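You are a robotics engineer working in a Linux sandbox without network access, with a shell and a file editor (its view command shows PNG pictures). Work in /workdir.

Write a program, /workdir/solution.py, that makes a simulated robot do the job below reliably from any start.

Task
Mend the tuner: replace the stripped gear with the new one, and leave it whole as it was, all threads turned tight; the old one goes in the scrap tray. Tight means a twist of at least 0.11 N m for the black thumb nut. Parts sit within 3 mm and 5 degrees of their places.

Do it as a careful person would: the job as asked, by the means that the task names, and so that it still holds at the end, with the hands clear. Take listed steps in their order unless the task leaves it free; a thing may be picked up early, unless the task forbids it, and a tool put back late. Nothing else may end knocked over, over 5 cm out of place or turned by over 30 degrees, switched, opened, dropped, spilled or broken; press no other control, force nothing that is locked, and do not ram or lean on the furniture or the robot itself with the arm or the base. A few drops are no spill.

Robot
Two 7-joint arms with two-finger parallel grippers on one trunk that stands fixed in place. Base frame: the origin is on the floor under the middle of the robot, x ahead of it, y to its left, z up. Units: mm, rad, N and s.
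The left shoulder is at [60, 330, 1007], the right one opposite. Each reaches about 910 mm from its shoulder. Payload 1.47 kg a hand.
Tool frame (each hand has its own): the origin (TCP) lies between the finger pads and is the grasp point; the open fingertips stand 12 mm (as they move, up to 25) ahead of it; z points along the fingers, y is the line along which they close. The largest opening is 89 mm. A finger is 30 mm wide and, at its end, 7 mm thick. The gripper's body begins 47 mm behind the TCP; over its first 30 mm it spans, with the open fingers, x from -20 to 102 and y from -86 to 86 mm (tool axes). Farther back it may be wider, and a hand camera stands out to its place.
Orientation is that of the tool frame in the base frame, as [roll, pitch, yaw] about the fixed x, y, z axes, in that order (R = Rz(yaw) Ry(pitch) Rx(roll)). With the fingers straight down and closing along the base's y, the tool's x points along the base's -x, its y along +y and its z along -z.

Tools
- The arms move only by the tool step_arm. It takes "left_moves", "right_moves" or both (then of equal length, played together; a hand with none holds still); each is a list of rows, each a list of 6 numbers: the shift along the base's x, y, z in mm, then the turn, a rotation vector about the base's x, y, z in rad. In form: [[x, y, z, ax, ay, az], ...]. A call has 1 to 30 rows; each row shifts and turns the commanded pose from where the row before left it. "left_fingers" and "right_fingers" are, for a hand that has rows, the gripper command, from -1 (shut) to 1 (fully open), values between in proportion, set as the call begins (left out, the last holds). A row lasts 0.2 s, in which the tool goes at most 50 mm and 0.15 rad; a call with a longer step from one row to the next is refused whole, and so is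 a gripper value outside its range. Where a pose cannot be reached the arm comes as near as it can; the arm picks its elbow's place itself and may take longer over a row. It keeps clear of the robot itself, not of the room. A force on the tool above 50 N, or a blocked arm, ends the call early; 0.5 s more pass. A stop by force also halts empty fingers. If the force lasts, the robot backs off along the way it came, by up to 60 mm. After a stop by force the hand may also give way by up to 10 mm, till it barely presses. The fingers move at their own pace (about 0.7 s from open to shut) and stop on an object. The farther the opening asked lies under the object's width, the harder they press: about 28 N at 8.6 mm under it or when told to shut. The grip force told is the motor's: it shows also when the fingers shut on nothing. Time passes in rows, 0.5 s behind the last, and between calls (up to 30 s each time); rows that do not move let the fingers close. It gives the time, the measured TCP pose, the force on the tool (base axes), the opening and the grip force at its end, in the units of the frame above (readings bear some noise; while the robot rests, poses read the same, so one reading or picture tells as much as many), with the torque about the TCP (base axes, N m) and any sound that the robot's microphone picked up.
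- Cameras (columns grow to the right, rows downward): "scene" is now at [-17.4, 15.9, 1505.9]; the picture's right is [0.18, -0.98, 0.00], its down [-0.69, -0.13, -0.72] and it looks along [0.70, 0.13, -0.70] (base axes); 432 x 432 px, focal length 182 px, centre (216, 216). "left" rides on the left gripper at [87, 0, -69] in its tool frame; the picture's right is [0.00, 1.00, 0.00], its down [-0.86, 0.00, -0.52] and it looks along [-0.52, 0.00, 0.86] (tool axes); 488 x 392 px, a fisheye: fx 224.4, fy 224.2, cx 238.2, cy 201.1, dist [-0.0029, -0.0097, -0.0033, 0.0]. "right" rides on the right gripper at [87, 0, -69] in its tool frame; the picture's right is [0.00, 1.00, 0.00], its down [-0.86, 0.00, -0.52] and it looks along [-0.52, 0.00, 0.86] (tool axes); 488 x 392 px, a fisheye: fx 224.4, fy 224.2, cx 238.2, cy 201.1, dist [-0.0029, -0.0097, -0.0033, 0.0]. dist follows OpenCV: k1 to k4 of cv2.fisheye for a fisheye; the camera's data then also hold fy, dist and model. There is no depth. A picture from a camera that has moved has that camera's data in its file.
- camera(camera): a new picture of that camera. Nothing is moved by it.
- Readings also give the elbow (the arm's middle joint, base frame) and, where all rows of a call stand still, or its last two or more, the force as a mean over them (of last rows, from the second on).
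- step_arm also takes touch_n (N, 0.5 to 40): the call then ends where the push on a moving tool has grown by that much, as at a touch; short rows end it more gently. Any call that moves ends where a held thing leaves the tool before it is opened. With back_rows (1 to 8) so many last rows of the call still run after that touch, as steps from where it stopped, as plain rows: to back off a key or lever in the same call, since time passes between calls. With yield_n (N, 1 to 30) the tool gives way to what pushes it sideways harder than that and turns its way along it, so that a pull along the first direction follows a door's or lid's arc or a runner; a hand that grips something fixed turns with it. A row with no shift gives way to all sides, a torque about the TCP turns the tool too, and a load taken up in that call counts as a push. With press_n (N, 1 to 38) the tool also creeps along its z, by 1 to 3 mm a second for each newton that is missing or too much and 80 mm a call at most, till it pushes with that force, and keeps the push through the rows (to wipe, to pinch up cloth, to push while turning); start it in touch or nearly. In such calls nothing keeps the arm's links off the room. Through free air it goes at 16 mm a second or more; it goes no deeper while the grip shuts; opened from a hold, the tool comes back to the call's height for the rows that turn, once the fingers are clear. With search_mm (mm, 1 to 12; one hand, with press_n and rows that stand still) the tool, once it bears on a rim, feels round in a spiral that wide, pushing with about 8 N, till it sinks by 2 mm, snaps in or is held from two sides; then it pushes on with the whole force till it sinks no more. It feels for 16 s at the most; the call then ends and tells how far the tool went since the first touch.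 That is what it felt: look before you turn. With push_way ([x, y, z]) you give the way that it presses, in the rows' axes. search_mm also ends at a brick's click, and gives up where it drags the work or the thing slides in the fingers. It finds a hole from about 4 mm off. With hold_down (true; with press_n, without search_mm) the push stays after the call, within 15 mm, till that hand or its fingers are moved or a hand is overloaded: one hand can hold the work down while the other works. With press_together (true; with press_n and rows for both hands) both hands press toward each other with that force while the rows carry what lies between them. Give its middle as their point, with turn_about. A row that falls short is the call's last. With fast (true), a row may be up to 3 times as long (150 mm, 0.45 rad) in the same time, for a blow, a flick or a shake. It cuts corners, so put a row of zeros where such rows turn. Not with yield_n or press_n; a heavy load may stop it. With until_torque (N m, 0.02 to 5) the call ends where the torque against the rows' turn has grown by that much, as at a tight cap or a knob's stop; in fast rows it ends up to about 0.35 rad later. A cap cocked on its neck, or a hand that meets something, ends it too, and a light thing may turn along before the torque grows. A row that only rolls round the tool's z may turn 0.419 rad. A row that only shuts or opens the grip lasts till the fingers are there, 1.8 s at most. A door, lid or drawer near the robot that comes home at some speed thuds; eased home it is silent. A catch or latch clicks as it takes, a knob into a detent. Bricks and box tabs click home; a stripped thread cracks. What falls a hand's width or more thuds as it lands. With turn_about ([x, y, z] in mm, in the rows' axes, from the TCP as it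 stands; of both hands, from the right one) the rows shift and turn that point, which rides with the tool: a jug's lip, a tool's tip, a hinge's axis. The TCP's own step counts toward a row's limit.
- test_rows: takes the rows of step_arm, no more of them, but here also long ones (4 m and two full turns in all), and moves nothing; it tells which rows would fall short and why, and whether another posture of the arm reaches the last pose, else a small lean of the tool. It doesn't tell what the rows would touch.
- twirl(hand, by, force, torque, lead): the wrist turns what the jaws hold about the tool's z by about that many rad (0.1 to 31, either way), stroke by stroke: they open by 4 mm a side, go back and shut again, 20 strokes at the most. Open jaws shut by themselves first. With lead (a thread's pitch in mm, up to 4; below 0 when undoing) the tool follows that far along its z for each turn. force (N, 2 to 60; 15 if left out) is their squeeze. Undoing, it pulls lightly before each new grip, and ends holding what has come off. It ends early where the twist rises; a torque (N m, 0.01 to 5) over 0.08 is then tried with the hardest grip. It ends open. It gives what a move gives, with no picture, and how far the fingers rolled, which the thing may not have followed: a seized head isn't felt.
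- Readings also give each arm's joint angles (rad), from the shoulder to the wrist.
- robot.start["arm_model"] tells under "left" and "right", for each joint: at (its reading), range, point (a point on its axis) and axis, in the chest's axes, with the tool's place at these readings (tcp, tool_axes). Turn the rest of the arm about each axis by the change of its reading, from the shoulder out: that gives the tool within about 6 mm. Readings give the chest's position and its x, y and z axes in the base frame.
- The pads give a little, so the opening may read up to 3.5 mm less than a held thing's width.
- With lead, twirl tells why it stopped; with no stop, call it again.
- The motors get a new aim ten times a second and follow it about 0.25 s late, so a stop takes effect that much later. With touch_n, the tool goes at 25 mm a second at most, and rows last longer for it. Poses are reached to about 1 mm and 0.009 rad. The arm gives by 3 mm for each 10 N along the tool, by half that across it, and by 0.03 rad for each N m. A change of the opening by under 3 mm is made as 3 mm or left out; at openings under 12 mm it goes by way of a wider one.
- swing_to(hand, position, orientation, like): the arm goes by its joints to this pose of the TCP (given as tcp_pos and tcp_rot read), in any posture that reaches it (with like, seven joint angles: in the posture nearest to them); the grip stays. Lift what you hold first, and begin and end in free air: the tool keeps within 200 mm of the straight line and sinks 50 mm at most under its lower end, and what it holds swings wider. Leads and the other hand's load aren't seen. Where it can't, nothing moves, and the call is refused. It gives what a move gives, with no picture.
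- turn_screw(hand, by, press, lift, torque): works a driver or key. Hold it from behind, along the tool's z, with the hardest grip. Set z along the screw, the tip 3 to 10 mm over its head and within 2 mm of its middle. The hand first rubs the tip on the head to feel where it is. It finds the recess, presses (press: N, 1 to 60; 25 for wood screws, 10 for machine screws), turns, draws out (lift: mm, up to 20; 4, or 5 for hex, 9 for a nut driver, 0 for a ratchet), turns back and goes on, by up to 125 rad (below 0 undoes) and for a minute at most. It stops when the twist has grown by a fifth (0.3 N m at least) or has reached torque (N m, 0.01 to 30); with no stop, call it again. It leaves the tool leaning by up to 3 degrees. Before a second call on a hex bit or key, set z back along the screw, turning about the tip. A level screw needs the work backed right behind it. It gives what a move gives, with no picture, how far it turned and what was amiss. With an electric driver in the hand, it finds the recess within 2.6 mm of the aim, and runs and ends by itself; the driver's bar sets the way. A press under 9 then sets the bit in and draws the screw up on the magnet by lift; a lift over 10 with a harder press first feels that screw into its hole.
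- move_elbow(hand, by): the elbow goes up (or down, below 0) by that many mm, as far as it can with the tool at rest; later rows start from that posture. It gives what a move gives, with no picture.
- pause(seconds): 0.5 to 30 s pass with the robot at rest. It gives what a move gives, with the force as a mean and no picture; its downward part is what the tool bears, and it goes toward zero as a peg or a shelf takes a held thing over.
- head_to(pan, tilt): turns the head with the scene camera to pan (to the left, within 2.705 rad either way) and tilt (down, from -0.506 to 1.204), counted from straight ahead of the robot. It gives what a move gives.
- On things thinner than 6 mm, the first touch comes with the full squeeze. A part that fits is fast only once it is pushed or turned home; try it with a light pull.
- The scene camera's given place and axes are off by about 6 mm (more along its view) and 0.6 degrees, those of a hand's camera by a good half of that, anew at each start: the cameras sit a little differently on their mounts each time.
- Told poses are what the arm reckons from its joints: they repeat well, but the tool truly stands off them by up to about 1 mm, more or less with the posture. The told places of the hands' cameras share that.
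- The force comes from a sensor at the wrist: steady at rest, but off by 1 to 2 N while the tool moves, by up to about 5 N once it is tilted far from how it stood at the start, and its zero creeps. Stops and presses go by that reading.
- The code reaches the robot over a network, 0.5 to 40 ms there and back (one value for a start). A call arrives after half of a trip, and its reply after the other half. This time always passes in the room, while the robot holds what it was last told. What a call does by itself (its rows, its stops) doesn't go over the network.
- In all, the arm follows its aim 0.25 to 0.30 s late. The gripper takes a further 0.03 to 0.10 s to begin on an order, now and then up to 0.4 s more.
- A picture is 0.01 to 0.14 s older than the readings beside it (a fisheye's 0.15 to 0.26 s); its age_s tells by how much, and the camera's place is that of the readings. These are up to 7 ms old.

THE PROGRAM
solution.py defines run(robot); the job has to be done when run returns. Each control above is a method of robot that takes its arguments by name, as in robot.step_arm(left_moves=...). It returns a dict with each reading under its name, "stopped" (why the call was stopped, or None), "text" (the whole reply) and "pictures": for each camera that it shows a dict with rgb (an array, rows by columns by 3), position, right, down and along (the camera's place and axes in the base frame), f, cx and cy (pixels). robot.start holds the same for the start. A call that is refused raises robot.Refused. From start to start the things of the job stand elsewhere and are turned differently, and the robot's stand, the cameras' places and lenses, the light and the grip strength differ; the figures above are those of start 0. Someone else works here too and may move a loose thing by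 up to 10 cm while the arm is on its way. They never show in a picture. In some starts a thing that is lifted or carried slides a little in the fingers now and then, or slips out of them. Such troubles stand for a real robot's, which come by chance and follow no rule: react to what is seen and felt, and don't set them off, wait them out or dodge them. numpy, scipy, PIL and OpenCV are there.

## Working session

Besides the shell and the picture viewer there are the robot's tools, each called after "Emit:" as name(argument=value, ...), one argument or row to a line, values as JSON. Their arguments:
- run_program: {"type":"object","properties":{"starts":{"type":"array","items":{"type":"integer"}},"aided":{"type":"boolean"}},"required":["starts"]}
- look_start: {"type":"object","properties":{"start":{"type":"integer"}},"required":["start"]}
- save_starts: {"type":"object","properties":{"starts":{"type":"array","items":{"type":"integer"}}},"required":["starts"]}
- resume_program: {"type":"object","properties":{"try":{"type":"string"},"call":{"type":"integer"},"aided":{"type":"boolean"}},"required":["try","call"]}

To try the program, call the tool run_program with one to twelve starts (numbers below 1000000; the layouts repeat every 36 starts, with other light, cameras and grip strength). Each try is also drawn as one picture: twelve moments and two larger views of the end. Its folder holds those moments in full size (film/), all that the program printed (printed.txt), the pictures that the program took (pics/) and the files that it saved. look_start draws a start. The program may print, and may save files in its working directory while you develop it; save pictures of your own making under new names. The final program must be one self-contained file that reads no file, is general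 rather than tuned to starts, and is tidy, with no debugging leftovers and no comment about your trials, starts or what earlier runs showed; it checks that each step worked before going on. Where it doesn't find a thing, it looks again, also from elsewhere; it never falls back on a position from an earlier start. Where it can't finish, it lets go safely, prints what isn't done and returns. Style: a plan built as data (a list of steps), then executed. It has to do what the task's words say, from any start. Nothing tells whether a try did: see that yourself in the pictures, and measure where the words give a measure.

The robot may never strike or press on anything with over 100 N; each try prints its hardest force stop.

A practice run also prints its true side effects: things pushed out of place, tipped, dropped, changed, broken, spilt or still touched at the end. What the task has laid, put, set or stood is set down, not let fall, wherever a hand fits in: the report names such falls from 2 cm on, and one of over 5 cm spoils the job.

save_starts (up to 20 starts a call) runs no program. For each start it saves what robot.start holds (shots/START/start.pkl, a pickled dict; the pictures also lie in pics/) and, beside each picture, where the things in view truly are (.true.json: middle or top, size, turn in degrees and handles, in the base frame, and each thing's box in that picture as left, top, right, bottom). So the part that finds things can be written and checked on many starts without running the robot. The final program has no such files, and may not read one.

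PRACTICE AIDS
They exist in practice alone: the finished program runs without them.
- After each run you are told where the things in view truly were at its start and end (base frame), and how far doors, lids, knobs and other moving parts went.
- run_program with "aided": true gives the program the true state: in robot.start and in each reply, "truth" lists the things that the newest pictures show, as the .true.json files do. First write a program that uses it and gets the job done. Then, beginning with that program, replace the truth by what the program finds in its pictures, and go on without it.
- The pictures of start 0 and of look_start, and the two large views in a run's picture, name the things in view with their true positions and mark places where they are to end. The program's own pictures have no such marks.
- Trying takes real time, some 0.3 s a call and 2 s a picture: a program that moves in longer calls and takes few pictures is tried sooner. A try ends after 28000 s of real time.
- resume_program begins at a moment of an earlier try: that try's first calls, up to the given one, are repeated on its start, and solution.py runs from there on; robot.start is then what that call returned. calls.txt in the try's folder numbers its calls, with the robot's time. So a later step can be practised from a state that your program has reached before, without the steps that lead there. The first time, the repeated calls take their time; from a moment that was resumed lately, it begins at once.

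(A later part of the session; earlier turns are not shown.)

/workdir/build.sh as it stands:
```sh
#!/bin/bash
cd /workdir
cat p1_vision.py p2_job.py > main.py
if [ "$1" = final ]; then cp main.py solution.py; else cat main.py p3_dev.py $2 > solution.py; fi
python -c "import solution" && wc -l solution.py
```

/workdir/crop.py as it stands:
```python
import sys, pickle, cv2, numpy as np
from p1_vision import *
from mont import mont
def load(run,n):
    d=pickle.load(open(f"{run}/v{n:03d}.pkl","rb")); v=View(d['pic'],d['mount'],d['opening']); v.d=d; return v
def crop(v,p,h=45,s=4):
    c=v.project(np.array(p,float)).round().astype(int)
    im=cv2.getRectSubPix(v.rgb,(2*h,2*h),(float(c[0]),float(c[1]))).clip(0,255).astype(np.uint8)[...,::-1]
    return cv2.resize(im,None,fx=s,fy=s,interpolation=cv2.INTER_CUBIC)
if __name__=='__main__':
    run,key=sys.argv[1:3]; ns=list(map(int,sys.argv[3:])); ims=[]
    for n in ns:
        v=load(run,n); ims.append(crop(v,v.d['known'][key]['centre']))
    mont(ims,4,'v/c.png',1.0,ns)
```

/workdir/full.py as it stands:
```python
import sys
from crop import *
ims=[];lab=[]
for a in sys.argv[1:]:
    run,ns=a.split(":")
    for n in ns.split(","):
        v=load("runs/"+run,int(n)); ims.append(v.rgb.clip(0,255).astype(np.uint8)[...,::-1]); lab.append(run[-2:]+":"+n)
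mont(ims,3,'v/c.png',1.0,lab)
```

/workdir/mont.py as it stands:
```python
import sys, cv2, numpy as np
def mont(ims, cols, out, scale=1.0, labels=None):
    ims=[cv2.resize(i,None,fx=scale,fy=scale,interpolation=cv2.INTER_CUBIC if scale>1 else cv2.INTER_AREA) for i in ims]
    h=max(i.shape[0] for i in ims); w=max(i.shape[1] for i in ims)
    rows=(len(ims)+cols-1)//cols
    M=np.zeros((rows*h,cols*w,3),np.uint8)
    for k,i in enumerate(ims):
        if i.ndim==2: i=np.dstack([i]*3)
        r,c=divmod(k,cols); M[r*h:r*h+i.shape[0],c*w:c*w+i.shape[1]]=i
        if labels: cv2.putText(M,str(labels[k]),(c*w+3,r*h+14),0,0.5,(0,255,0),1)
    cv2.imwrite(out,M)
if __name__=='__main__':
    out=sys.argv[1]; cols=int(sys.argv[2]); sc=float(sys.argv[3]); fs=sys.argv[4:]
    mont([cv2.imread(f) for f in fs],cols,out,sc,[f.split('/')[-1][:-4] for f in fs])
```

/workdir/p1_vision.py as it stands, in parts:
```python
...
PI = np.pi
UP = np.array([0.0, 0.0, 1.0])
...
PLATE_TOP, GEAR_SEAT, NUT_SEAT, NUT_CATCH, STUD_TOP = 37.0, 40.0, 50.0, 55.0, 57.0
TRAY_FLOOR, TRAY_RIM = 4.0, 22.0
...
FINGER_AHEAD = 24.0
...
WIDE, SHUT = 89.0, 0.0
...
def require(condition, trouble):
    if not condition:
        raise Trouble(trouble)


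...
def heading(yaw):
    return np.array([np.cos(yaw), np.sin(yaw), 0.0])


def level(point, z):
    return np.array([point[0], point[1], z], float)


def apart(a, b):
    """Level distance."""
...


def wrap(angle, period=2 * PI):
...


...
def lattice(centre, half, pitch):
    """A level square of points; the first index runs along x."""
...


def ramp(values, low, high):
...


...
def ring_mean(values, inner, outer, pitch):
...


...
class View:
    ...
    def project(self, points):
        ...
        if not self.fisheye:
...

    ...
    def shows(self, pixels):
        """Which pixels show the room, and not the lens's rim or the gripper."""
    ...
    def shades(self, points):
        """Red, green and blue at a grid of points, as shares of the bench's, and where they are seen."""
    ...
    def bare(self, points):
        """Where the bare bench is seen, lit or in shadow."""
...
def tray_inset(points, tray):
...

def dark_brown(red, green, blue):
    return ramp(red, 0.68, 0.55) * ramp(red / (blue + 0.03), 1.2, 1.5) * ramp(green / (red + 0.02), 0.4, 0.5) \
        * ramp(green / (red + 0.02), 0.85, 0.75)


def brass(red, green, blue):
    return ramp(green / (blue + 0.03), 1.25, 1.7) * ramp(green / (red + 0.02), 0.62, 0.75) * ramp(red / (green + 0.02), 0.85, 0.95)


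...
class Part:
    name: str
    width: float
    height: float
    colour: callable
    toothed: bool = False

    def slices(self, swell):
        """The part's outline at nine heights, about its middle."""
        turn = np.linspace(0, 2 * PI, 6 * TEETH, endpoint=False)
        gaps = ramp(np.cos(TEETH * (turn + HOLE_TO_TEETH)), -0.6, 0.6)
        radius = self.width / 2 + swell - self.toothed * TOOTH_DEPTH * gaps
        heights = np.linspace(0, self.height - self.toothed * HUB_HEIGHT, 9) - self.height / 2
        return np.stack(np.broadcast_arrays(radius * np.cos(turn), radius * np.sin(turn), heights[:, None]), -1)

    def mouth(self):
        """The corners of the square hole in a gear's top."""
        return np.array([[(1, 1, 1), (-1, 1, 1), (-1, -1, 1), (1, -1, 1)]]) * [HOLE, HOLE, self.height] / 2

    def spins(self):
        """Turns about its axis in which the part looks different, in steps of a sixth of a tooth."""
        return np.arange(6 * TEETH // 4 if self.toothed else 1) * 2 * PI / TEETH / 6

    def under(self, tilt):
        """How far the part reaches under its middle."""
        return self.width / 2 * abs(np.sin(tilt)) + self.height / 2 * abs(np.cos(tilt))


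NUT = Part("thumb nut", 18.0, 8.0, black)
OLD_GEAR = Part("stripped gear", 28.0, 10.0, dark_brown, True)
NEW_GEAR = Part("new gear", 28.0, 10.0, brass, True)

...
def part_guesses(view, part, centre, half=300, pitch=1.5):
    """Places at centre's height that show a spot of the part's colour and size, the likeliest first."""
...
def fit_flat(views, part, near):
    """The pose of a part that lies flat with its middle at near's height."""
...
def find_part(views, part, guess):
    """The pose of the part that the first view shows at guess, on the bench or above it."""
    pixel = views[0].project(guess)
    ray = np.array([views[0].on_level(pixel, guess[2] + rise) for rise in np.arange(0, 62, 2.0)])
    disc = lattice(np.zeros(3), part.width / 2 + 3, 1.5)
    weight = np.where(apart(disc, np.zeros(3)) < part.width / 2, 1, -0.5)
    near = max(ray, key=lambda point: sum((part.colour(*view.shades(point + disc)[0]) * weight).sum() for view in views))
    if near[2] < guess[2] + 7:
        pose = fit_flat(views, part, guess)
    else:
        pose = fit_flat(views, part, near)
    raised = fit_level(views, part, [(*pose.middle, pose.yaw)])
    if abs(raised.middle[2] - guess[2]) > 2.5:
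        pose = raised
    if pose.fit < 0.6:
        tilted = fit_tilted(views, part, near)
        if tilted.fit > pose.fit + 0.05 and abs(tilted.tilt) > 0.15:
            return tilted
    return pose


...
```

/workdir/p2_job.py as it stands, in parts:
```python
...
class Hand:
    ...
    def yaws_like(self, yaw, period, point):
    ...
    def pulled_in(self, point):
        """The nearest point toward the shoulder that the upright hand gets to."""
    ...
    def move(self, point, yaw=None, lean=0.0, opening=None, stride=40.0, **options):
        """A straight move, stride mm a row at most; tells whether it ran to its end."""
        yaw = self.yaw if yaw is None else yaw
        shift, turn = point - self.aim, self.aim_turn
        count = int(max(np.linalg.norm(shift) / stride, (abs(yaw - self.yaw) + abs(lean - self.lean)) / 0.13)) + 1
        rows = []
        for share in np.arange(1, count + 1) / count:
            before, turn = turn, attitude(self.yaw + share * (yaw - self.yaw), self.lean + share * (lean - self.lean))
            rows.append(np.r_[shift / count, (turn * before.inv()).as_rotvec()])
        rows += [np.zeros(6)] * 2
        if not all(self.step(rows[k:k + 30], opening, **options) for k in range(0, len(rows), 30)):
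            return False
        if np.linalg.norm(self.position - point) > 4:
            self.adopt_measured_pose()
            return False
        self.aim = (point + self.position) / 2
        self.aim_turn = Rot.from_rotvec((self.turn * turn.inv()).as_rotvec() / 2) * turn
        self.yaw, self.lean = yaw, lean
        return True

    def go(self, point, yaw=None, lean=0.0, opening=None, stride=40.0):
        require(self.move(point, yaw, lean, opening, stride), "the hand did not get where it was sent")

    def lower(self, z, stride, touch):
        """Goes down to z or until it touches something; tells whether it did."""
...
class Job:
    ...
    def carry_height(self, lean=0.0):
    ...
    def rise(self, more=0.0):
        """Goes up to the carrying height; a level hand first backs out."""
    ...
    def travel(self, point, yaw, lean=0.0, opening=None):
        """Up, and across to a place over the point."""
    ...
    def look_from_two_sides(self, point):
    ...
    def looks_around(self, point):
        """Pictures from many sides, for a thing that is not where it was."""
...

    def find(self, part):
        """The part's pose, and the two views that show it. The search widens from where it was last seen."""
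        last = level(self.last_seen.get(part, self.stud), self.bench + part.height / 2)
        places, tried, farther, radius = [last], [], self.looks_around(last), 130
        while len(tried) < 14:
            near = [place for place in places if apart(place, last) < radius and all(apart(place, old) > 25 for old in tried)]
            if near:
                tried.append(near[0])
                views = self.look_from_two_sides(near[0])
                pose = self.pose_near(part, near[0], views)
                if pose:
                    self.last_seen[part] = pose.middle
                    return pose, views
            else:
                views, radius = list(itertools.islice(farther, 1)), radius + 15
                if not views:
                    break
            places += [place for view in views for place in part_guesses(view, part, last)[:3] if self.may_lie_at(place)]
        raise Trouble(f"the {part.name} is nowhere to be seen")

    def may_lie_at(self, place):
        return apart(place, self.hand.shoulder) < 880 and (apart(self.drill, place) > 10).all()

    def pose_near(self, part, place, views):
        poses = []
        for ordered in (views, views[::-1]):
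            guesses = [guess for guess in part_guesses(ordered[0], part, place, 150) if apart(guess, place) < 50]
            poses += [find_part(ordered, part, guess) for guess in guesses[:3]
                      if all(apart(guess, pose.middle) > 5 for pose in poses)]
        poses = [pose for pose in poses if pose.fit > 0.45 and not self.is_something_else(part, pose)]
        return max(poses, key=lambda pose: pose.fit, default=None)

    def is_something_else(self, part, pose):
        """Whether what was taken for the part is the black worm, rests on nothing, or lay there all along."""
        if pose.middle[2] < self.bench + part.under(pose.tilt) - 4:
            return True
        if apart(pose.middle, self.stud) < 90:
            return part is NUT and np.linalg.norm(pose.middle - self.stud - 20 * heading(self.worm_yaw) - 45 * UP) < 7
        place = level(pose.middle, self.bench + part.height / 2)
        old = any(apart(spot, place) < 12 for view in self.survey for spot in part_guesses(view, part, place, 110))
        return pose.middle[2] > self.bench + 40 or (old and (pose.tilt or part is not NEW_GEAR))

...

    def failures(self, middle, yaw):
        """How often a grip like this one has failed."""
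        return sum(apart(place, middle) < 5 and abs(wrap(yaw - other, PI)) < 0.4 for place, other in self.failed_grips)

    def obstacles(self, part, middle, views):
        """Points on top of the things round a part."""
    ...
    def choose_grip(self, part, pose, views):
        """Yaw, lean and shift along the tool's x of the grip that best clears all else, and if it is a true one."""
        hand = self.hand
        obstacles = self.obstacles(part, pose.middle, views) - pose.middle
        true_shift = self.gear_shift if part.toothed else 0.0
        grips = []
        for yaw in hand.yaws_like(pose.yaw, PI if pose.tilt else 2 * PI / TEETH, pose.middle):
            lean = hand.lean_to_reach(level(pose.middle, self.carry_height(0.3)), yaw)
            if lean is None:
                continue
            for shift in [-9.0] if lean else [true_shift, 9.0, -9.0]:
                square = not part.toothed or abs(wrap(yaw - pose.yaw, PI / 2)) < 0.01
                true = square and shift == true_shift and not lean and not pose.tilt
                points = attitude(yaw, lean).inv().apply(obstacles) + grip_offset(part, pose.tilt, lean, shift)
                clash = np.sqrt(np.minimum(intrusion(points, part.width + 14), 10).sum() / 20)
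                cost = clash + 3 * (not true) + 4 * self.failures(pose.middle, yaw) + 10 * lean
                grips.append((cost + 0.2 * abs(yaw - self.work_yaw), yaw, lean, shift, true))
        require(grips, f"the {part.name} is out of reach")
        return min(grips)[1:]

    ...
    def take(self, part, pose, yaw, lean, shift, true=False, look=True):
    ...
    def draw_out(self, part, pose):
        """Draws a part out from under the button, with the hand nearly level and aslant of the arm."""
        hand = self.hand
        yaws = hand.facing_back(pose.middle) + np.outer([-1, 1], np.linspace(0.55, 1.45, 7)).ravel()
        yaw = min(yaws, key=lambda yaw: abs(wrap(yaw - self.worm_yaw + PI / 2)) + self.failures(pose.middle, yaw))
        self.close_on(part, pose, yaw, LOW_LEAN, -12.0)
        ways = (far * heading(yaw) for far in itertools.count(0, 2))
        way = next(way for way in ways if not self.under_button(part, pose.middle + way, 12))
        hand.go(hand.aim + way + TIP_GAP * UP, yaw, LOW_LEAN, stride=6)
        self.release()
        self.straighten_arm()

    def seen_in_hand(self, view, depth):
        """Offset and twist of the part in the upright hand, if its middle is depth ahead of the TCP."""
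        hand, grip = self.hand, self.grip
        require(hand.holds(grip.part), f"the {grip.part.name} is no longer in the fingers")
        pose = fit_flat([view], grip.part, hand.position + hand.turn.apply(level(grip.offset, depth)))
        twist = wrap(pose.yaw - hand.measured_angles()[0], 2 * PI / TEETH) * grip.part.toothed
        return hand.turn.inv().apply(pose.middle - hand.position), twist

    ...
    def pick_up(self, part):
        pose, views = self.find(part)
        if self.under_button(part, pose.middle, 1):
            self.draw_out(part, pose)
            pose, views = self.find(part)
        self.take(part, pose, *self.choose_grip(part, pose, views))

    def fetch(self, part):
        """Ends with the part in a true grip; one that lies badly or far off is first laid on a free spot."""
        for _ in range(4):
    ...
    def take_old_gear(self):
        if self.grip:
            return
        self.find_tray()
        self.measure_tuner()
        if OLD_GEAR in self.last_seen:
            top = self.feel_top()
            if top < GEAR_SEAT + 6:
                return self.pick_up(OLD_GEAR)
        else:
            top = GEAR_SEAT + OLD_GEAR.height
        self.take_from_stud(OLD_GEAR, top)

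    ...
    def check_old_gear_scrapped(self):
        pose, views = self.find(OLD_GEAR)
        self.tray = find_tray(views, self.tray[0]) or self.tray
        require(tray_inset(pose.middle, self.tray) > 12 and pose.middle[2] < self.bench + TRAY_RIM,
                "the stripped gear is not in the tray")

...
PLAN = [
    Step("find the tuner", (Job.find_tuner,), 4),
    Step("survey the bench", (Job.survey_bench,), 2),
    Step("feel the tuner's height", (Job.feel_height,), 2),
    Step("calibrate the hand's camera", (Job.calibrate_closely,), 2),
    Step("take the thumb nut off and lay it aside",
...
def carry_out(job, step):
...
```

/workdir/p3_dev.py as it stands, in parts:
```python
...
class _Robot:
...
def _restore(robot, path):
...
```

```bash
cd /workdir && cp p1_vision.py p1_vision.bak38 && cp p2_job.py p2_job.bak38 && python - <<'EOF'
import re
s=open('p1_vision.py').read()
s=s.replace('''    colour: callable
    toothed: bool = False
''','''    colour: callable
    toothed: bool = False
    least_fit: float = 0.45     # of its outline, for a spot of its colour to be taken for it
''')
s=s.replace('NEW_GEAR = Part("new gear", 28.0, 10.0, brass, True)','NEW_GEAR = Part("new gear", 28.0, 10.0, brass, True, 0.3)')
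open('p1_vision.py','w').write(s)
s=open('p2_job.py').read()
s=s.replace("if pose.fit > 0.45 and not","if pose.fit > part.least_fit and not")
s=s.replace('''            return True
        if apart(pose.middle, self.stud) < 90:
''','''            return True
        if self.in_tray(pose.middle):
            return False
        if apart(pose.middle, self.stud) < 90:
''')
s=s.replace('''    def pose_near(self, part, place, views):''','''    def in_tray(self, middle):
        return bool(self.tray) and tray_inset(middle, self.tray) > 8 and middle[2] < self.bench + TRAY_RIM

    def pose_near(self, part, place, views):''')
s=s.replace('''        require(tray_inset(pose.middle, self.tray) > 12 and pose.middle[2] < self.bench + TRAY_RIM,
                "the stripped gear is not in the tray")''','''        require(self.in_tray(pose.middle), "the stripped gear is not in the tray")''')
s=s.replace('''    def failures(self, middle, yaw):
        """How often a grip like this one has failed."""
        return sum(apart(place, middle) < 5 and abs(wrap(yaw - other, PI)) < 0.4 for place, other in self.failed_grips)
''','''    def failures(self, middle, yaw=0.0, within=PI):
        """How often a grip at this place has failed, at about this yaw."""
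        return sum(apart(place, middle) < 5 and abs(wrap(yaw - other, PI)) < within for place, other in self.failed_grips)
''')
s=s.replace("4 * self.failures(pose.middle, yaw)","4 * self.failures(pose.middle, yaw, 0.4)")
s=s.replace("+ self.failures(pose.middle, yaw))","+ self.failures(pose.middle, yaw, 0.4))")
s=s.replace('''    def seen_in_hand(self, view, depth):''','''    def dislodge(self, part, pose, views):
        """With shut fingers, drags a hemmed-in part toward open room, or topples it if it stands on its edge."""
        hand = self.hand
        under, on_edge = part.under(pose.tilt), abs(pose.tilt) > 1
        walls = self.obstacles(part, pose.middle, views)
        walls = walls[walls[:, 2] > pose.middle[2] - under + 3]
        way = max(np.arange(24) * PI / 12,
                  key=lambda way: sum(apart(walls, pose.middle + far * heading(way)).min(initial=50) for far in (8, 16, 24)))
        stroke = 25 * heading(way + on_edge * wrap(pose.yaw - way, PI))
        place = pose.middle + 11 * heading(way) + (under + FINGER_AHEAD - 4) * UP - on_edge * 0.8 * stroke
        yaw = min(hand.yaws_like(way, PI, place), key=lambda yaw: abs(yaw - hand.yaw))
        self.travel(hand.pulled_in(level(place, self.carry_height())), yaw, opening=SHUT)
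        if hand.move(place + 12 * UP, stride=5, touch_n=4):
            touched = hand.lower(place[2], 1, 3)
            if on_edge != touched:
                hand.move(hand.aim + stroke, stride=3, **({"press_n": 4} if touched else {"touch_n": 6}))
        self.rise()

    def seen_in_hand(self, view, depth):''')
s=s.replace('''            self.draw_out(part, pose)
            pose, views = self.find(part)
        self.take(''','''            self.draw_out(part, pose)
            pose, views = self.find(part)
        elif self.failures(pose.middle) and pose.middle[2] < self.bench + 25:
            self.dislodge(part, pose, views)
            pose, views = self.find(part)
        self.take(''')
open('p2_job.py','w').write(s)
EOF
cat > x6.py <<'EOF'

import glob as _glob
def run(robot):
    r = _Robot(robot)
    spec = open("/workdir/resume.txt").read().split("\n")
    clock = robot.start["clock"]
    for line in spec:
        if line and abs(float(line.split()[0]) - clock) < 3:
            _, path, first = line.split(); break
    job = _restore(r, "/workdir/runs/" + path)
    for step in PLAN[int(first):int(first) + 1]:
        if not carry_out(job, step): print("failed", step.what); break
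EOF
cat > resume.txt <<'EOF'
254.5 037_start42/state153.pk 5
333.5 037_start47/state180.pk 5
397.3 037_start44/state227.pk 7
EOF
./build.sh dev x6.py; ls runs/037_start47/state180.pk runs/037_start44/state227.pk
```

```text
1659 solution.py
runs/037_start44/state227.pk
runs/037_start47/state180.pk
```

Emit:
resume_program(
  try="037_start42",
  call=153,
  aided=true,
)

```text
start 42: the program ran to its end; ended at 353 s after 55 calls; force stops 0; side effects: none; picture: runs/038_start42/film.png
truly, at the start (base frame, mm): new gear middle [622.0, -17.0, 865.0], turned 145.0 degrees; black thumb nut middle [495.0, -42.0, 914.0], turned -135.0 degrees; stripped gear middle [495.0, -42.0, 905.0], turned -135.0 degrees; scrap tray inside top [373.0, -134.0, 864.0], turned 86.0 degrees; scrap tray middle [373.0, -134.0, 871.0], turned 86.0 degrees; drill switch middle [611.0, -271.0, 1249.0], turned to -12.0 degrees (shut -12.0, open 12.0); maple chip middle [460.0, -332.0, 864.0], turned -158.0 degrees; open gear tuner middle [471.0, -30.0, 893.0], turned -135.0 degrees; drill chuck middle [651.0, -311.0, 1137.0], turned to 0.0 degrees (shut 0.0, open 360.0); drill quill middle [651.0, -311.0, 1210.0], slid to -0.0 (shut 0.0, open 60.0); walnut chip middle [636.0, -120.0, 865.0], turned -146.0 degrees
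truly, at the end (base frame, mm): new gear middle [622.0, -17.0, 865.0], turned 145.0 degrees; black thumb nut middle [536.0, -81.0, 864.0], turned -15.0 degrees; stripped gear middle [373.0, -135.0, 869.0], turned -164.0 degrees; scrap tray inside top [373.0, -134.0, 864.0], turned 86.0 degrees; scrap tray middle [373.0, -134.0, 871.0], turned 86.0 degrees; maple chip middle [460.0, -332.0, 864.0], turned -158.0 degrees; open gear tuner middle [471.0, -31.0, 893.0], turned -134.0 degrees; walnut chip middle [636.0, -120.0, 865.0], turned -146.0 degrees; drill chuck middle [651.0, -311.0, 1137.0], turned to 0.0 degrees (shut 0.0, open 360.0); maple heel block middle [707.0, -99.0, 875.0], turned -135.0 degrees; maple chip middle [697.0, -46.0, 865.0], turned -116.0 degrees; walnut heel block middle [739.0, -173.0, 875.0], turned -135.0 degrees; drill switch middle [611.0, -271.0, 1249.0], turned to -12.0 degrees (shut -12.0, open 12.0); drill quill middle [651.0, -311.0, 1210.0], slid to -0.0 (shut 0.0, open 60.0)
truly, parts that move: drill switch turns from -12 (shut) to 12 (open) degrees: -12 at the start, -12 to -12 on the way, -12 at the end; drill chuck turns from 0 (shut) to 360 (open) degrees: 0 at the start, 0 to 0 on the way, 0 at the end; drill quill slides from 0 (shut) to 60 (open) mm: -0 at the start, -0 to -0 on the way, -0 at the end; beige wood slides from 0 (shut) to 4 (open) mm: 0 at the start, 0 to 0 on the way, 0 at the end; beige wood slides from 0 (shut) to 15 (open) mm: 0 at the start, 0 to 0 on the way, 0 at the end
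put the stripped gear in the scrap tray: the fingers met something beside the stripped gear
```

Emit:
resume_program(
  try="037_start47",
  call=180,
  aided=true,
)

```text
start 47: the program ran to its end; ended at 2028 s after 677 calls; force stops 0; side effects: none; picture: runs/039_start47/film.png
truly, at the start (base frame, mm): new gear middle [489.0, -122.0, 865.0], turned -159.0 degrees; black thumb nut middle [601.0, -78.0, 914.0], turned -135.0 degrees; stripped gear middle [601.0, -78.0, 905.0], turned -135.0 degrees; scrap tray inside top [721.0, 15.0, 864.0], turned -153.0 degrees; drill switch middle [717.0, -307.0, 1249.0], turned to -12.0 degrees (shut -12.0, open 12.0); open gear tuner middle [577.0, -66.0, 893.0], turned -135.0 degrees; drill feed lever middle [705.0, -409.0, 1306.0], turned to -0.0 degrees (shut 0.0, open 100.0); maple chip middle [566.0, -368.0, 864.0], turned -158.0 degrees; drill quill middle [757.0, -346.0, 1210.0], slid to -0.0 (shut 0.0, open 60.0); drill chuck middle [757.0, -346.0, 1137.0], turned to 0.0 degrees (shut 0.0, open 360.0)
truly, at the end (base frame, mm): new gear middle [489.0, -122.0, 865.0], turned -159.0 degrees; black thumb nut middle [571.0, 4.0, 864.0], turned 0.0 degrees; stripped gear middle [691.0, 33.0, 869.0], turned 57.0 degrees; scrap tray inside top [721.0, 15.0, 864.0], turned -153.0 degrees; open gear tuner middle [577.0, -67.0, 893.0], turned -134.0 degrees; scrap tray middle [721.0, 15.0, 871.0], turned -153.0 degrees; maple chip middle [803.0, -81.0, 865.0], turned -116.0 degrees; walnut chip middle [742.0, -155.0, 865.0], turned -146.0 degrees; maple heel block middle [813.0, -134.0, 875.0], turned -135.0 degrees; mahogany brace middle [893.0, -94.0, 869.0], turned -135.0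 degrees; maple chip middle [566.0, -368.0, 864.0], turned -158.0 degrees; maple brace middle [928.0, -51.0, 869.0], turned -135.0 degrees; walnut heel block middle [845.0, -208.0, 875.0], turned -135.0 degrees; drill feed lever middle [705.0, -409.0, 1306.0], turned to -0.0 degrees (shut 0.0, open 100.0); drill switch middle [717.0, -307.0, 1249.0], turned to -12.0 degrees (shut -12.0, open 12.0)
truly, parts that move: drill switch turns from -12 (shut) to 12 (open) degrees: -12 at the start, -12 to -12 on the way, -12 at the end; drill feed lever turns from 0 (shut) to 100 (open) degrees: -0 at the start, -0 to -0 on the way, -0 at the end; drill quill slides from 0 (shut) to 60 (open) mm: -0 at the start, -0 to -0 on the way, -0 at the end; drill chuck turns from 0 (shut) to 360 (open) degrees: 0 at the start, 0 to 0 on the way, 0 at the end; sander switch turns from -12 (shut) to 12 (open) degrees: -12 at the start, -12 to -12 on the way, -12 at the end; beige wood slides from 0 (shut) to 15 (open) mm: 0 at the start, 0 to 0 on the way, 0 at the end; beige wood slides from 0 (shut) to 4 (open) mm: 0 at the start, 0 to 0 on the way, 0 at the end; beige wood slides from 0 (shut) to 12 (open) mm: 0 at the start, 0 to 0 on the way, 0 at the end
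put the stripped gear in the scrap tray: the fingers met something beside the stripped gear
put the stripped gear in the scrap tray: the fingers met something on their way down
put the stripped gear in the scrap tray: the fingers met something beside the stripped gear
put the stripped gear in the scrap tray: the fingers met something beside the stripped gear
put the stripped gear in the scrap tray: the stripped gear is out of reach
put the stripped gear in the scrap tray: the stripped gear is nowhere to be seen
put the stripped gear in the scrap tray: the fingers met something beside the stripped gear
put the stripped gear in the scrap tray: the stripped gear is nowhere to be seen
put the stripped gear in the scrap tray: the stripped gear is nowhere to be seen
put the stripped gear in the scrap tray: the stripped gear is nowhere to be seen
put the stripped gear in the scrap tray: the stripped gear is nowhere to be seen
put the stripped gear in the scrap tray: the stripped gear is nowhere to be seen
failed put the stripped gear in the scrap tray
```

Emit:
resume_program(
  try="037_start44",
  call=227,
  aided=true,
)

```text
start 44: the program ran to its end; ended at 613 s after 119 calls; force stops 0; side effects: none; picture: runs/040_start44/film.png
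truly, at the start (base frame, mm): new gear middle [720.0, -92.0, 865.0], turned -125.0 degrees; black thumb nut middle [636.0, -42.0, 914.0], turned -135.0 degrees; stripped gear middle [636.0, -42.0, 905.0], turned -135.0 degrees; scrap tray inside top [521.0, -187.0, 864.0], turned 56.0 degrees; scrap tray middle [521.0, -187.0, 871.0], turned 56.0 degrees; open gear tuner middle [612.0, -30.0, 893.0], turned -135.0 degrees; drill switch middle [752.0, -271.0, 1249.0], turned to -12.0 degrees (shut -12.0, open 12.0); maple chip middle [601.0, -332.0, 864.0], turned -158.0 degrees
truly, at the end (base frame, mm): new gear middle [636.0, -43.0, 905.0], turned -136.0 degrees; black thumb nut middle [636.0, -43.0, 914.0], turned 21.0 degrees; stripped gear middle [523.0, -187.0, 869.0], turned -163.0 degrees; scrap tray inside top [521.0, -187.0, 864.0], turned 56.0 degrees; open gear tuner middle [612.0, -30.0, 893.0], turned -136.0 degrees; walnut chip middle [778.0, -120.0, 865.0], turned -146.0 degrees; scrap tray middle [521.0, -187.0, 871.0], turned 56.0 degrees; maple chip middle [838.0, -46.0, 865.0], turned -116.0 degrees; beige wood middle [849.0, -99.0, 883.0], slid to 0.0 (shut 0.0, open 15.0); maple heel block middle [849.0, -99.0, 875.0], turned -135.0 degrees; walnut heel block middle [880.0, -173.0, 875.0], turned -135.0 degrees; mahogany brace middle [928.0, -58.0, 869.0], turned -135.0 degrees; maple chip middle [601.0, -332.0, 864.0], turned -158.0 degrees; maple brace middle [963.0, -16.0, 869.0], turned -135.0 degrees; drill chuck middle [792.0, -311.0, 1137.0], turned to 0.0 degrees (shut 0.0, open 360.0); drill switch middle [752.0, -271.0, 1249.0], turned to -12.0 degrees (shut -12.0, open 12.0)
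truly, parts that move: drill switch turns from -12 (shut) to 12 (open) degrees: -12 at the start, -12 to -12 on the way, -12 at the end; drill chuck turns from 0 (shut) to 360 (open) degrees: 0 at the start, 0 to 0 on the way, 0 at the end; drill quill slides from 0 (shut) to 60 (open) mm: -0 at the start, -0 to -0 on the way, -0 at the end; sander switch turns from -12 (shut) to 12 (open) degrees: -12 at the start, -12 to -12 on the way, -12 at the end; beige wood slides from 0 (shut) to 15 (open) mm: 0 at the start, 0 to 0 on the way, 0 at the end; beige wood slides from 0 (shut) to 4 (open) mm: 0 at the start, 0 to 0 on the way, 0 at the end
screw the thumb nut on tight: the fingers met something beside the thumb nut
```

```bash
cd /workdir; python dig.py runs/039_start47 "==== put" 2>/dev/null | grep -v "match_plate\|feel_top" | awk '!(/find_part/ && /fit 0\.[0-3]/)' | head -48 | cut -c1-210
```

```text
 0.0 #0 ==== put the stripped gear in the scrap tray
 335.1 #2 v1 look_down_at tcp [634.5 56.1 970.5] yaw 2.7 open 88.9 q [ 0.2 0.3 -0.1] {new: ([489, -122, 865], -159, 0), nut: ([571, 4, 864], 0, 0), old: ([679, 36, 869], 57, 180), tray: ([721, 15, 864], -153, N
 350.2 find_part (v3, v4) stripped gear -> [678. 36.4 869.56] yaw 58.9 fit 0.57]
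 350.2 choose_grip stripped gear [678. 36.4 869.56] yaw 58.9 fit 0.57] (v3, v4) -> (4.17, 0.00, -4.50, True)
 358.4 fit_flat (v5) stripped gear -> [678.48 36.31 869.56] yaw 59.5 fit 0.47]
 360.2 #15 STOP the force on the tool ([681.0, 40.5, 905.7], [-0.4, 0.1, 1.2], [0.05, 0.01, 0.01])
 360.2 TROUBLE the fingers met something beside the stripped gear @ take_old_gear/pick_up/take/close_on
 362.7 #17 ==== put the stripped gear in the scrap tray
 380.2 find_part (v8, v9) stripped gear -> [678.58 36.17 869.33] yaw 55.0 fit 0.52]
 391.7 #31 STOP the force on the tool ([689.7, 33.4, 898.3], [-0.3, 0.0, 0.5], [0.04, -0.03, 0.01])
 393.4 SHORT [713.8 26.9 898.3 ] got [703.8 29.5 898.3] yaw 2.8 -> None got 2.8 lean 0.0 got 0.0 [ 0.4 1.1 0.1 0.4 -0.1 1.5 0.2] [ 324. 209.1 1075. ]
 394.2 SHORT [703.8 29.5 950.6] got [702.4 30.4 902.7] yaw 2.8 -> 2.8 got 2.8 lean 0.0 got 0.0 [ 0.4 1.1 0.1 0.3 -0.1 1.5 0.2] [ 324. 207.1 1067. ]
 398.1 #36 v10 look_down_at tcp [602.7 39.2 950.4] yaw 3.6 open 88.9 q [ 0.5 -0.0 0.0] {old: ([691, 33, 869], 57, 180)}
 446.5 find_part (v19, v20) stripped gear -> [557.19 -48.98 877.43] yaw 311.4 tilt -0.75 fit 0.50]
 446.5 find_part (v20, v19) stripped gear -> [556.98 -46.52 875.39] yaw 136.3 tilt 0.90 fit 0.58]
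 446.5 choose_grip stripped gear [556.98 -46.52 875.39] yaw 136.3 tilt 0.90 fit 0.58] (v19, v20) -> (2.38, 0.00, 9.00, False)
 455.6 #59 STOP the force on the tool ([550.4, -40.8, 928.0], [0.2, 0.2, 0.9], [-0.01, -0.05, 0.02])
 455.6 TROUBLE the fingers met something on their way down @ take_old_gear/pick_up/take/close_on
 457.9 #61 ==== put the stripped gear in the scrap tray
 459.7 #63 v21 look_down_at tcp [634.2 56.1 969.8] yaw 2.7 open 88.9 q [ 0.4 0.0 -0.0] {tuner: ([576, -66, 893], -134, 0)}
 484.3 find_part (v25, v26) stripped gear -> [573.56 -55.3 891.82] yaw 138.3 tilt 0.95 fit 0.40]
 570.0 find_part (v42, v41) stripped gear -> [550.16 -51.55 872.26] yaw 136.5 tilt 1.01 fit 0.51]
 570.0 find_part (v42, v41) stripped gear -> [564.79 -96.96 885.39] yaw 222.1 tilt 1.00 fit 0.40]
 587.8 #111 STOP the force on the tool ([541.7, -32.1, 890.5], [-2.3, 2.0, 0.0], [-0.04, -0.04, 0.09])
 587.8 TROUBLE the fingers met something beside the stripped gear @ take_old_gear/pick_up/draw_out/close_on
 602.5 #117 ==== put the stripped gear in the scrap tray
 605.2 #119 v43 look_down_at tcp [634.6 55.9 969.8] yaw 2.7 open 88.5 q [ 0.2 0.3 -0.1] {tuner: ([577, -66, 893], -136, 0)}
 634.5 find_part (v47, v48) stripped gear -> [571.52 -98.08 903.89] yaw 224.2 tilt -1.12 fit 0.40]
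 649.0 find_part (v49, v50) stripped gear -> [574.78 -57.9 896.34] yaw 133.7 tilt 0.90 fit 0.51]
 649.0 choose_grip stripped gear [574.78 -57.9 896.34] yaw 133.7 tilt 0.90 fit 0.51] (v49, v50) -> (2.33, 0.00, 9.00, False)
 663.2 #140 STOP the force on the tool ([568.7, -51.4, 929.2], [-0.2, 0.3, 0.0], [-0.03, -0.07, 0.02])
 663.2 TROUBLE the fingers met something beside the stripped gear @ take_old_gear/pick_up/take/close_on
 665.6 #142 ==== put the stripped gear in the scrap tray
 667.3 #144 v51 look_down_at tcp [634.6 56.3 970.3] yaw 2.7 open 88.9 q [ 0.3 0.1 -0.1 ] {tuner: ([577, -65, 893], -135, 0)}
 802.6 find_part (v76, v77) stripped gear -> [547.65 -89.95 866.64] yaw 262.3 tilt -0.45 fit 0.41]
 802.6 find_part (v76, v77) stripped gear -> [ 576.64 -128.98 874.12] yaw 222.9 tilt -1.07 fit 0.49]
 802.6 TROUBLE the stripped gear is out of reach @ take_old_gear/pick_up/choose_grip
 808.1 #203 ==== put the stripped gear in the scrap tray
 825.4 find_part (v80, v81) stripped gear -> [ 585.74 -123.74 891.97] yaw 225.4 tilt 1.16 fit 0.43]
 835.3 find_part (v83, v82) stripped gear -> [573.98 -54.4 890.69] yaw 136.0 tilt 0.91 fit 0.41]
 876.2 find_part (v90, v91) stripped gear -> [616.67 -25.68 899.75] yaw 39.0 tilt -0.91 fit 0.43]
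 901.8 SHORT [ 675.7 -114.4 957.6 ] got [ 586.2 -65. 1039.2] yaw 0.3 -> 2.0 got 0.5 lean 0.3 got 0.0 [ 0.5 0.9 0.4 0.3 -0.3 1.8 -1.9 ] [ 278.9 172. 1131.8]
 986.3 TROUBLE the stripped gear is nowhere to be seen @ take_old_gear/pick_up/find
 991.6 #279 ==== put the stripped gear in the scrap tray
1008.9 find_part (v115, v116) stripped gear -> [ 586.95 -123.27 896.71] yaw 224.2 tilt 1.20 fit 0.40]
1051.3 find_part (v124, v123) stripped gear -> [551.3 -51.33 872.43] yaw 136.5 tilt 1.04 fit 0.52]
1068.5 #309 STOP the force on the tool ([526.9, -47.8, 891.8], [-1.7, 1.3, 0.5], [0.01, -0.08, -0.03])
1068.5 TROUBLE the fingers met something beside the stripped gear @ take_old_gear/pick_up/draw_out/close_on
```

```bash
cd /workdir && awk '$1>395 && $1<412' runs/039_start47/log.txt | cut -c1-200 | head -12; python full.py 039_start47:10,11,12; python - <<'EOF'
from crop import *
for n in (8,9,10,11,12):
    v=load("runs/039_start47",n); c=np.array(v.d['known']['old']['centre'],float)
    pts=lattice(c,150,1.5); rgb,seen=v.shades(pts); lk=dark_brown(*rgb)
    i=len(pts)//2
    print(n,"in",ring_mean(lk*seen,0,13,1.5)[i,i].round(2),"out",ring_mean(lk,19,25,1.5)[i,i].round(2),"bench",ring_mean(v.bare(pts),20,80,1.5)[i,i].round(2),"rgb",[ring_mean(x,6,10,1.5)[i,i].round(2) for x in rgb], v.white)
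EOF
```

```text
 398.1 #36 v10 look_down_at/_look2 tcp [602.7  39.2 950.4] yaw 3.65 open 88.9 q [ 0.5  -0.02  0.01]  {old: ([691, 33, 869], 57, 180)}
 399.5 #38 v11 look_down_at/_look2 tcp [641.2 -31.3 950.8] yaw 3.65 open 88.9 q [ 0.56 -0.    0.  ]  
 399.5 part_guesses v10 stripped gear [678.58  36.17 865.6 ] 150 -> ([689.08  28.67 865.6 ], [654.58 -64.33 865.6 ], [722.08  69.17 865.6 ])
 399.5 fit_flat (v10, v11) stripped gear [688.21  35.93 885.6 ] -> Pose[[689.81  38.84 885.6 ] yaw 60.3 tilt 0.00 fit 0.34]
 399.5 find_part (v10, v11) stripped gear [689.08  28.67 865.6 ] -> Pose[[689.83  38.8  885.48] yaw 60.3 tilt 0.00 fit 0.34]
 399.5 part_guesses v11 stripped gear [678.58  36.17 865.6 ] 150 -> ([683.08  39.17 865.6 ], [650.08 -62.83 865.6 ], [614.08 -28.33 865.6 ])
 399.5 fit_flat (v11, v10) stripped gear [687.92  36.04 885.6 ] -> Pose[[689.75  38.92 885.6 ] yaw 59.0 tilt 0.00 fit 0.34]
 399.5 find_part (v11, v10) stripped gear [683.08  39.17 865.6 ] -> Pose[[689.91  38.9  885.58] yaw 59.1 tilt 0.00 fit 0.33]
 399.5 part_guesses v10 stripped gear [678.58  36.17 865.6 ] -> ([ 741.58 -154.33  865.6 ], [689.08  28.67 865.6 ], [654.58 -64.33 865.6 ], [722.08  69.17 865.6 ])
 399.5 part_guesses v11 stripped gear [678.58  36.17 865.6 ] -> ([ 741.58 -155.83  865.6 ], [ 492.58 -118.33  865.6 ], [530.08 -83.83 865.6 ], [683.08  39.17 865.6 ], [650.08 -62.83 865.6 ])
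 406.2 #40 v12 look_down_at/_look2 tcp [594.1 -17.7 950.9] yaw 3.04 open 88.9 q [ 0.51  0.1  -0.06]  
 407.8 #42 v13 look_down_at/_look2 tcp [585.4 -96.8 951.1] yaw 3.04 open 88.9 q [ 0.63  0.11 -0.08]  
8 in 0.89 out 0.19 bench 0.56 rgb [np.float32(0.42), np.float32(0.31), np.float32(0.23)] [242. 224. 196.]
9 in 0.92 out 0.15 bench 0.59 rgb [np.float32(0.44), np.float32(0.32), np.float32(0.24)] [250. 230. 202.]
10 in 0.93 out 0.36 bench 0.54 rgb [np.float32(0.46), np.float32(0.34), np.float32(0.25)] [239. 220. 193.]
11 in 0.92 out 0.41 bench 0.51 rgb [np.float32(0.44), np.float32(0.33), np.float32(0.24)] [235. 217. 190.]
12 in 0.86 out 0.35 bench 0.49 rgb [np.float32(0.5), np.float32(0.37), np.float32(0.29)] [240. 221. 191.]
```

View /workdir/v/c.png

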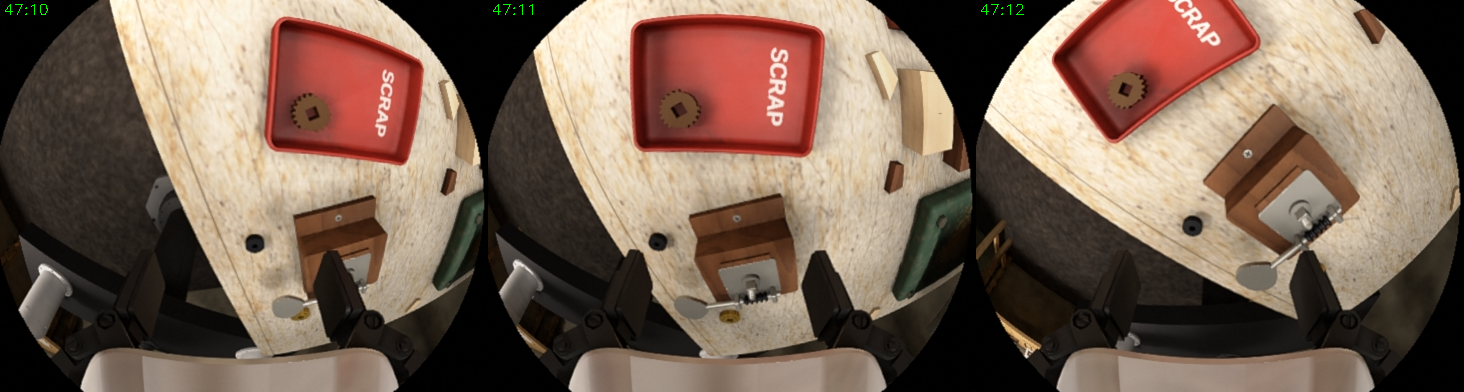

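```bash
cd /workdir && cat > t_col.py <<'EOF'
import re,glob,sys,pickle,numpy as np
from crop import *
G=[];T=[]
for run in sorted(glob.glob("runs/0[2-4][0-9]_start*")):
    try: txt=open(run+"/log.txt").read()
    except: continue
    ns=sorted({int(x) for m in re.finditer(r"find_part \(v(\d+), v(\d+)\) stripped",txt) for x in m.groups()})[:4]
    for n in ns:
        try: v=load(run,n); k=v.d['known']['old']; t=v.d['known']['tray']
        except Exception as e: continue
        c=np.array(k['centre'],float)
        if k['tilt'] not in (0,180): continue
        pts=lattice(c+4*UP,30,0.7); off=apart(pts,c); rgb,seen=v.shades(pts)
        if not seen[off<14].all(): continue
        m=(off>6.5)&(off<10.5); g=np.median(rgb[:,m],axis=1)
        tc=np.array(t.get('top',t.get('centre')),float)
        if apart(tc,c)<70:
            pts=lattice(level(c,864),30,0.7); rgb,seen=v.shades(pts); m=(off>20)&(off<26)&seen
            T.append((run[5:],n,*np.median(rgb[:,m],axis=1),dark_brown(*rgb)[m].mean()))
        G.append((run[5:],n,*g))
G_=np.array([g[2:] for g in G]); T_=np.array([t[2:] for t in T])
np.set_printoptions(precision=2,suppress=True)
for name,A in (("gear",G_),("tray",T_)):
    r,g,b=A[:,:3].T
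    print(name,len(A))
    for lab,x in (("r",r),("r/(b+.03)",r/(b+.03)),("g/(r+.02)",g/(r+.02)),("g/(b+.02)",g/(b+.02)),("(g-b)/(r-b)",(g-b)/(r-b))):
        print("  ",lab,np.percentile(x,[0,2,10,50,90,98,100]))
print(np.percentile(T_[:,3],[50,90,98,100]))
EOF
python t_col.py
```

```text
gear 108
   r [0.22 0.3  0.37 0.45 0.51 0.53 0.55]
   r/(b+.03) [1.49 1.52 1.57 1.68 1.82 1.93 2.19]
   g/(r+.02) [0.54 0.61 0.64 0.69 0.72 0.73 0.74]
   g/(b+.02) [1.17 1.19 1.21 1.26 1.31 1.33 1.34]
   (g-b)/(r-b) [0.31 0.36 0.38 0.41 0.43 0.43 0.44]
tray 102
   r [0.43 0.48 0.61 0.77 0.87 0.9  0.96]
   r/(b+.03) [0.99 1.59 1.87 2.05 2.43 2.69 2.81]
   g/(r+.02) [0.31 0.32 0.39 0.44 0.47 0.53 0.95]
   g/(b+.02) [0.89 0.91 0.93 0.96 0.99 1.02 1.04]
   (g-b)/(r-b) [-0.08 -0.04 -0.02  0.01  0.04  0.05  0.41]
[0.   0.02 0.19 0.2 ]
```

```bash
cd /workdir && python - <<'EOF'
s=open('p1_vision.py').read()
old=s[s.index("def dark_brown"):s.index("def brass")]
s=s.replace(old,'''def dark_brown(red, green, blue):
    return ramp(red, 0.68, 0.55) * ramp(red / (blue + 0.03), 1.2, 1.5) * ramp(green / (blue + 0.02), 1.02, 1.12) \\
        * ramp(green / (red + 0.02), 0.85, 0.75)


''')
s=s.replace('''    if near[2] < guess[2] + 7:
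        pose = fit_flat(views, part, guess)
    else:
        pose = fit_flat(views, part, near)
''','''    places = [guess] if near[2] < guess[2] + 7 else [guess, near]
    pose = max((fit_flat(views, part, place) for place in places), key=lambda pose: pose.fit)
''')
open('p1_vision.py','w').write(s)
s=open('p2_job.py').read()
old=s[s.index("    def find(self, part):"):s.index("    def may_lie_at")]
s=s.replace(old,'''    def find(self, part):
        """The part's pose, and the two views that show it. The search widens from where it was last seen."""
        last = level(self.last_seen.get(part, self.stud), self.bench + part.height / 2)
        places, tried, farther, radius = [last], [], self.looks_around(last), 130
        found = []
        while len(tried) < 14 and all(self.is_doubtful(part, pose) for pose, _ in found):
            near = [place for place in places if apart(place, last) < radius and all(apart(place, old) > 25 for old in tried)]
            if near:
                tried.append(near[0])
                views = self.look_from_two_sides(near[0])
                found += [(pose, views) for pose in self.poses_near(part, near[0], views)]
            else:
                views, radius = list(itertools.islice(farther, 1)), radius + 15
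                if not views:
                    break
            places += [place for view in views for place in part_guesses(view, part, last)[:3] if self.may_lie_at(place)]
        require(found, f"the {part.name} is nowhere to be seen")
        pose, views = max(found, key=lambda seen: seen[0].fit - self.is_doubtful(part, seen[0]) * (1 + self.failures(seen[0].middle) / 10))
        self.last_seen[part] = pose.middle
        return pose, views

''')
old=s[s.index("    def pose_near("):s.index("    def is_something_else")]
s=s.replace(old,'''    def poses_near(self, part, place, views):
        poses = []
        for ordered in (views, views[::-1]):
            guesses = [guess for guess in part_guesses(ordered[0], part, place, 150) if apart(guess, place) < 50]
            poses += [find_part(ordered, part, guess) for guess in guesses[:3]
                      if all(apart(guess, pose.middle) > 5 for pose in poses)]
        return [pose for pose in poses if pose.fit > part.least_fit and not self.is_something_else(part, pose)]

    def is_doubtful(self, part, pose):
        """The edges of the block can pass for a dark part that leans on it."""
        return part is not NEW_GEAR and pose.tilt != 0 and pose.fit < 0.7 and apart(pose.middle, self.stud) < 90

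''')
s=s.replace('''            if top < GEAR_SEAT + 6:
                return self.pick_up(OLD_GEAR)
''','''            if top < GEAR_SEAT + 6:
                if not self.in_tray(self.last_seen[OLD_GEAR]):
                    self.pick_up(OLD_GEAR)
                return
''')
s=s.replace('''        hand = self.hand
        for _ in range(3):
            spot = level(self.tray[0], self.bench + TRAY_FLOOR)''','''        hand = self.hand
        if not self.grip:
            return
        for _ in range(3):
            spot = level(self.tray[0], self.bench + TRAY_FLOOR)''')
open('p2_job.py','w').write(s)
EOF
cat > t_old.py <<'EOF'
import re,glob,sys,pickle,numpy as np
from crop import *
bad=0;N=0;fits=[]
for run in sorted(glob.glob("runs/0[3-4][0-9]_start*")):
    try: txt=open(run+"/log.txt").read()
    except: continue
    prs=sorted({tuple(sorted(map(int,m.groups()))) for m in re.finditer(r"find_part \(v(\d+), v(\d+)\) stripped",txt)})[:3]
    for a,b in prs:
        vs=[load(run,a),load(run,b)]
        if 'old' not in vs[1].d['known']: continue
        c=np.array(vs[1].d['known']['old']['centre'],float); place=level(c,vs[0].d['stud'][2]+5)
        if not all(v.shows(v.project(c)) for v in vs): continue
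        g=[x for x in part_guesses(vs[0],OLD_GEAR,place,150) if apart(x,place)<50][:3]
        ps=[find_part(vs,OLD_GEAR,x) for x in g]
        N+=1
        best=max(ps,key=lambda p:p.fit,default=None)
        if best is None or np.linalg.norm(best.middle-c)>4 or best.fit<0.5: print(run,a,c,best)
        else: fits.append(best.fit)
print(N,np.percentile(fits,[0,10,50,100]))
EOF
python t_old.py
```

```text
runs/037_start47 30 [639. -20. 867.] Pose(middle=array([638.0781429 , -18.63565164, 865.6       ]), yaw=np.float64(1.37001284139137), tilt=0.0, fit=np.float64(0.4141140580177307))
runs/038_start42 3 [ 404. -112.  869.] Pose(middle=array([ 405.19020961, -111.41950862,  865.4       ]), yaw=np.float64(0.5832562468398342), tilt=0.0, fit=np.float64(0.495280921459198))
runs/038_start42 8 [ 404. -112.  869.] Pose(middle=array([ 404.15125727, -111.47807053,  868.63134174]), yaw=np.float64(0.6223311115521801), tilt=0.0, fit=np.float64(0.49575698375701904))
33 [0.53247052 0.55574051 0.62991777 0.71249771]
```

```bash
cd /workdir && sed -i 's/OLD_GEAR = Part("stripped gear", 28.0, 10.0, dark_brown, True)/OLD_GEAR = Part("stripped gear", 28.0, 10.0, dark_brown, True, 0.38)/' p1_vision.py && ./build.sh final && python -m pyflakes solution.py 2>&1 | head; awk 'length>130' solution.py | wc -l
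```

```text
1550 solution.py
python3.13: No module named pyflakes
4
```

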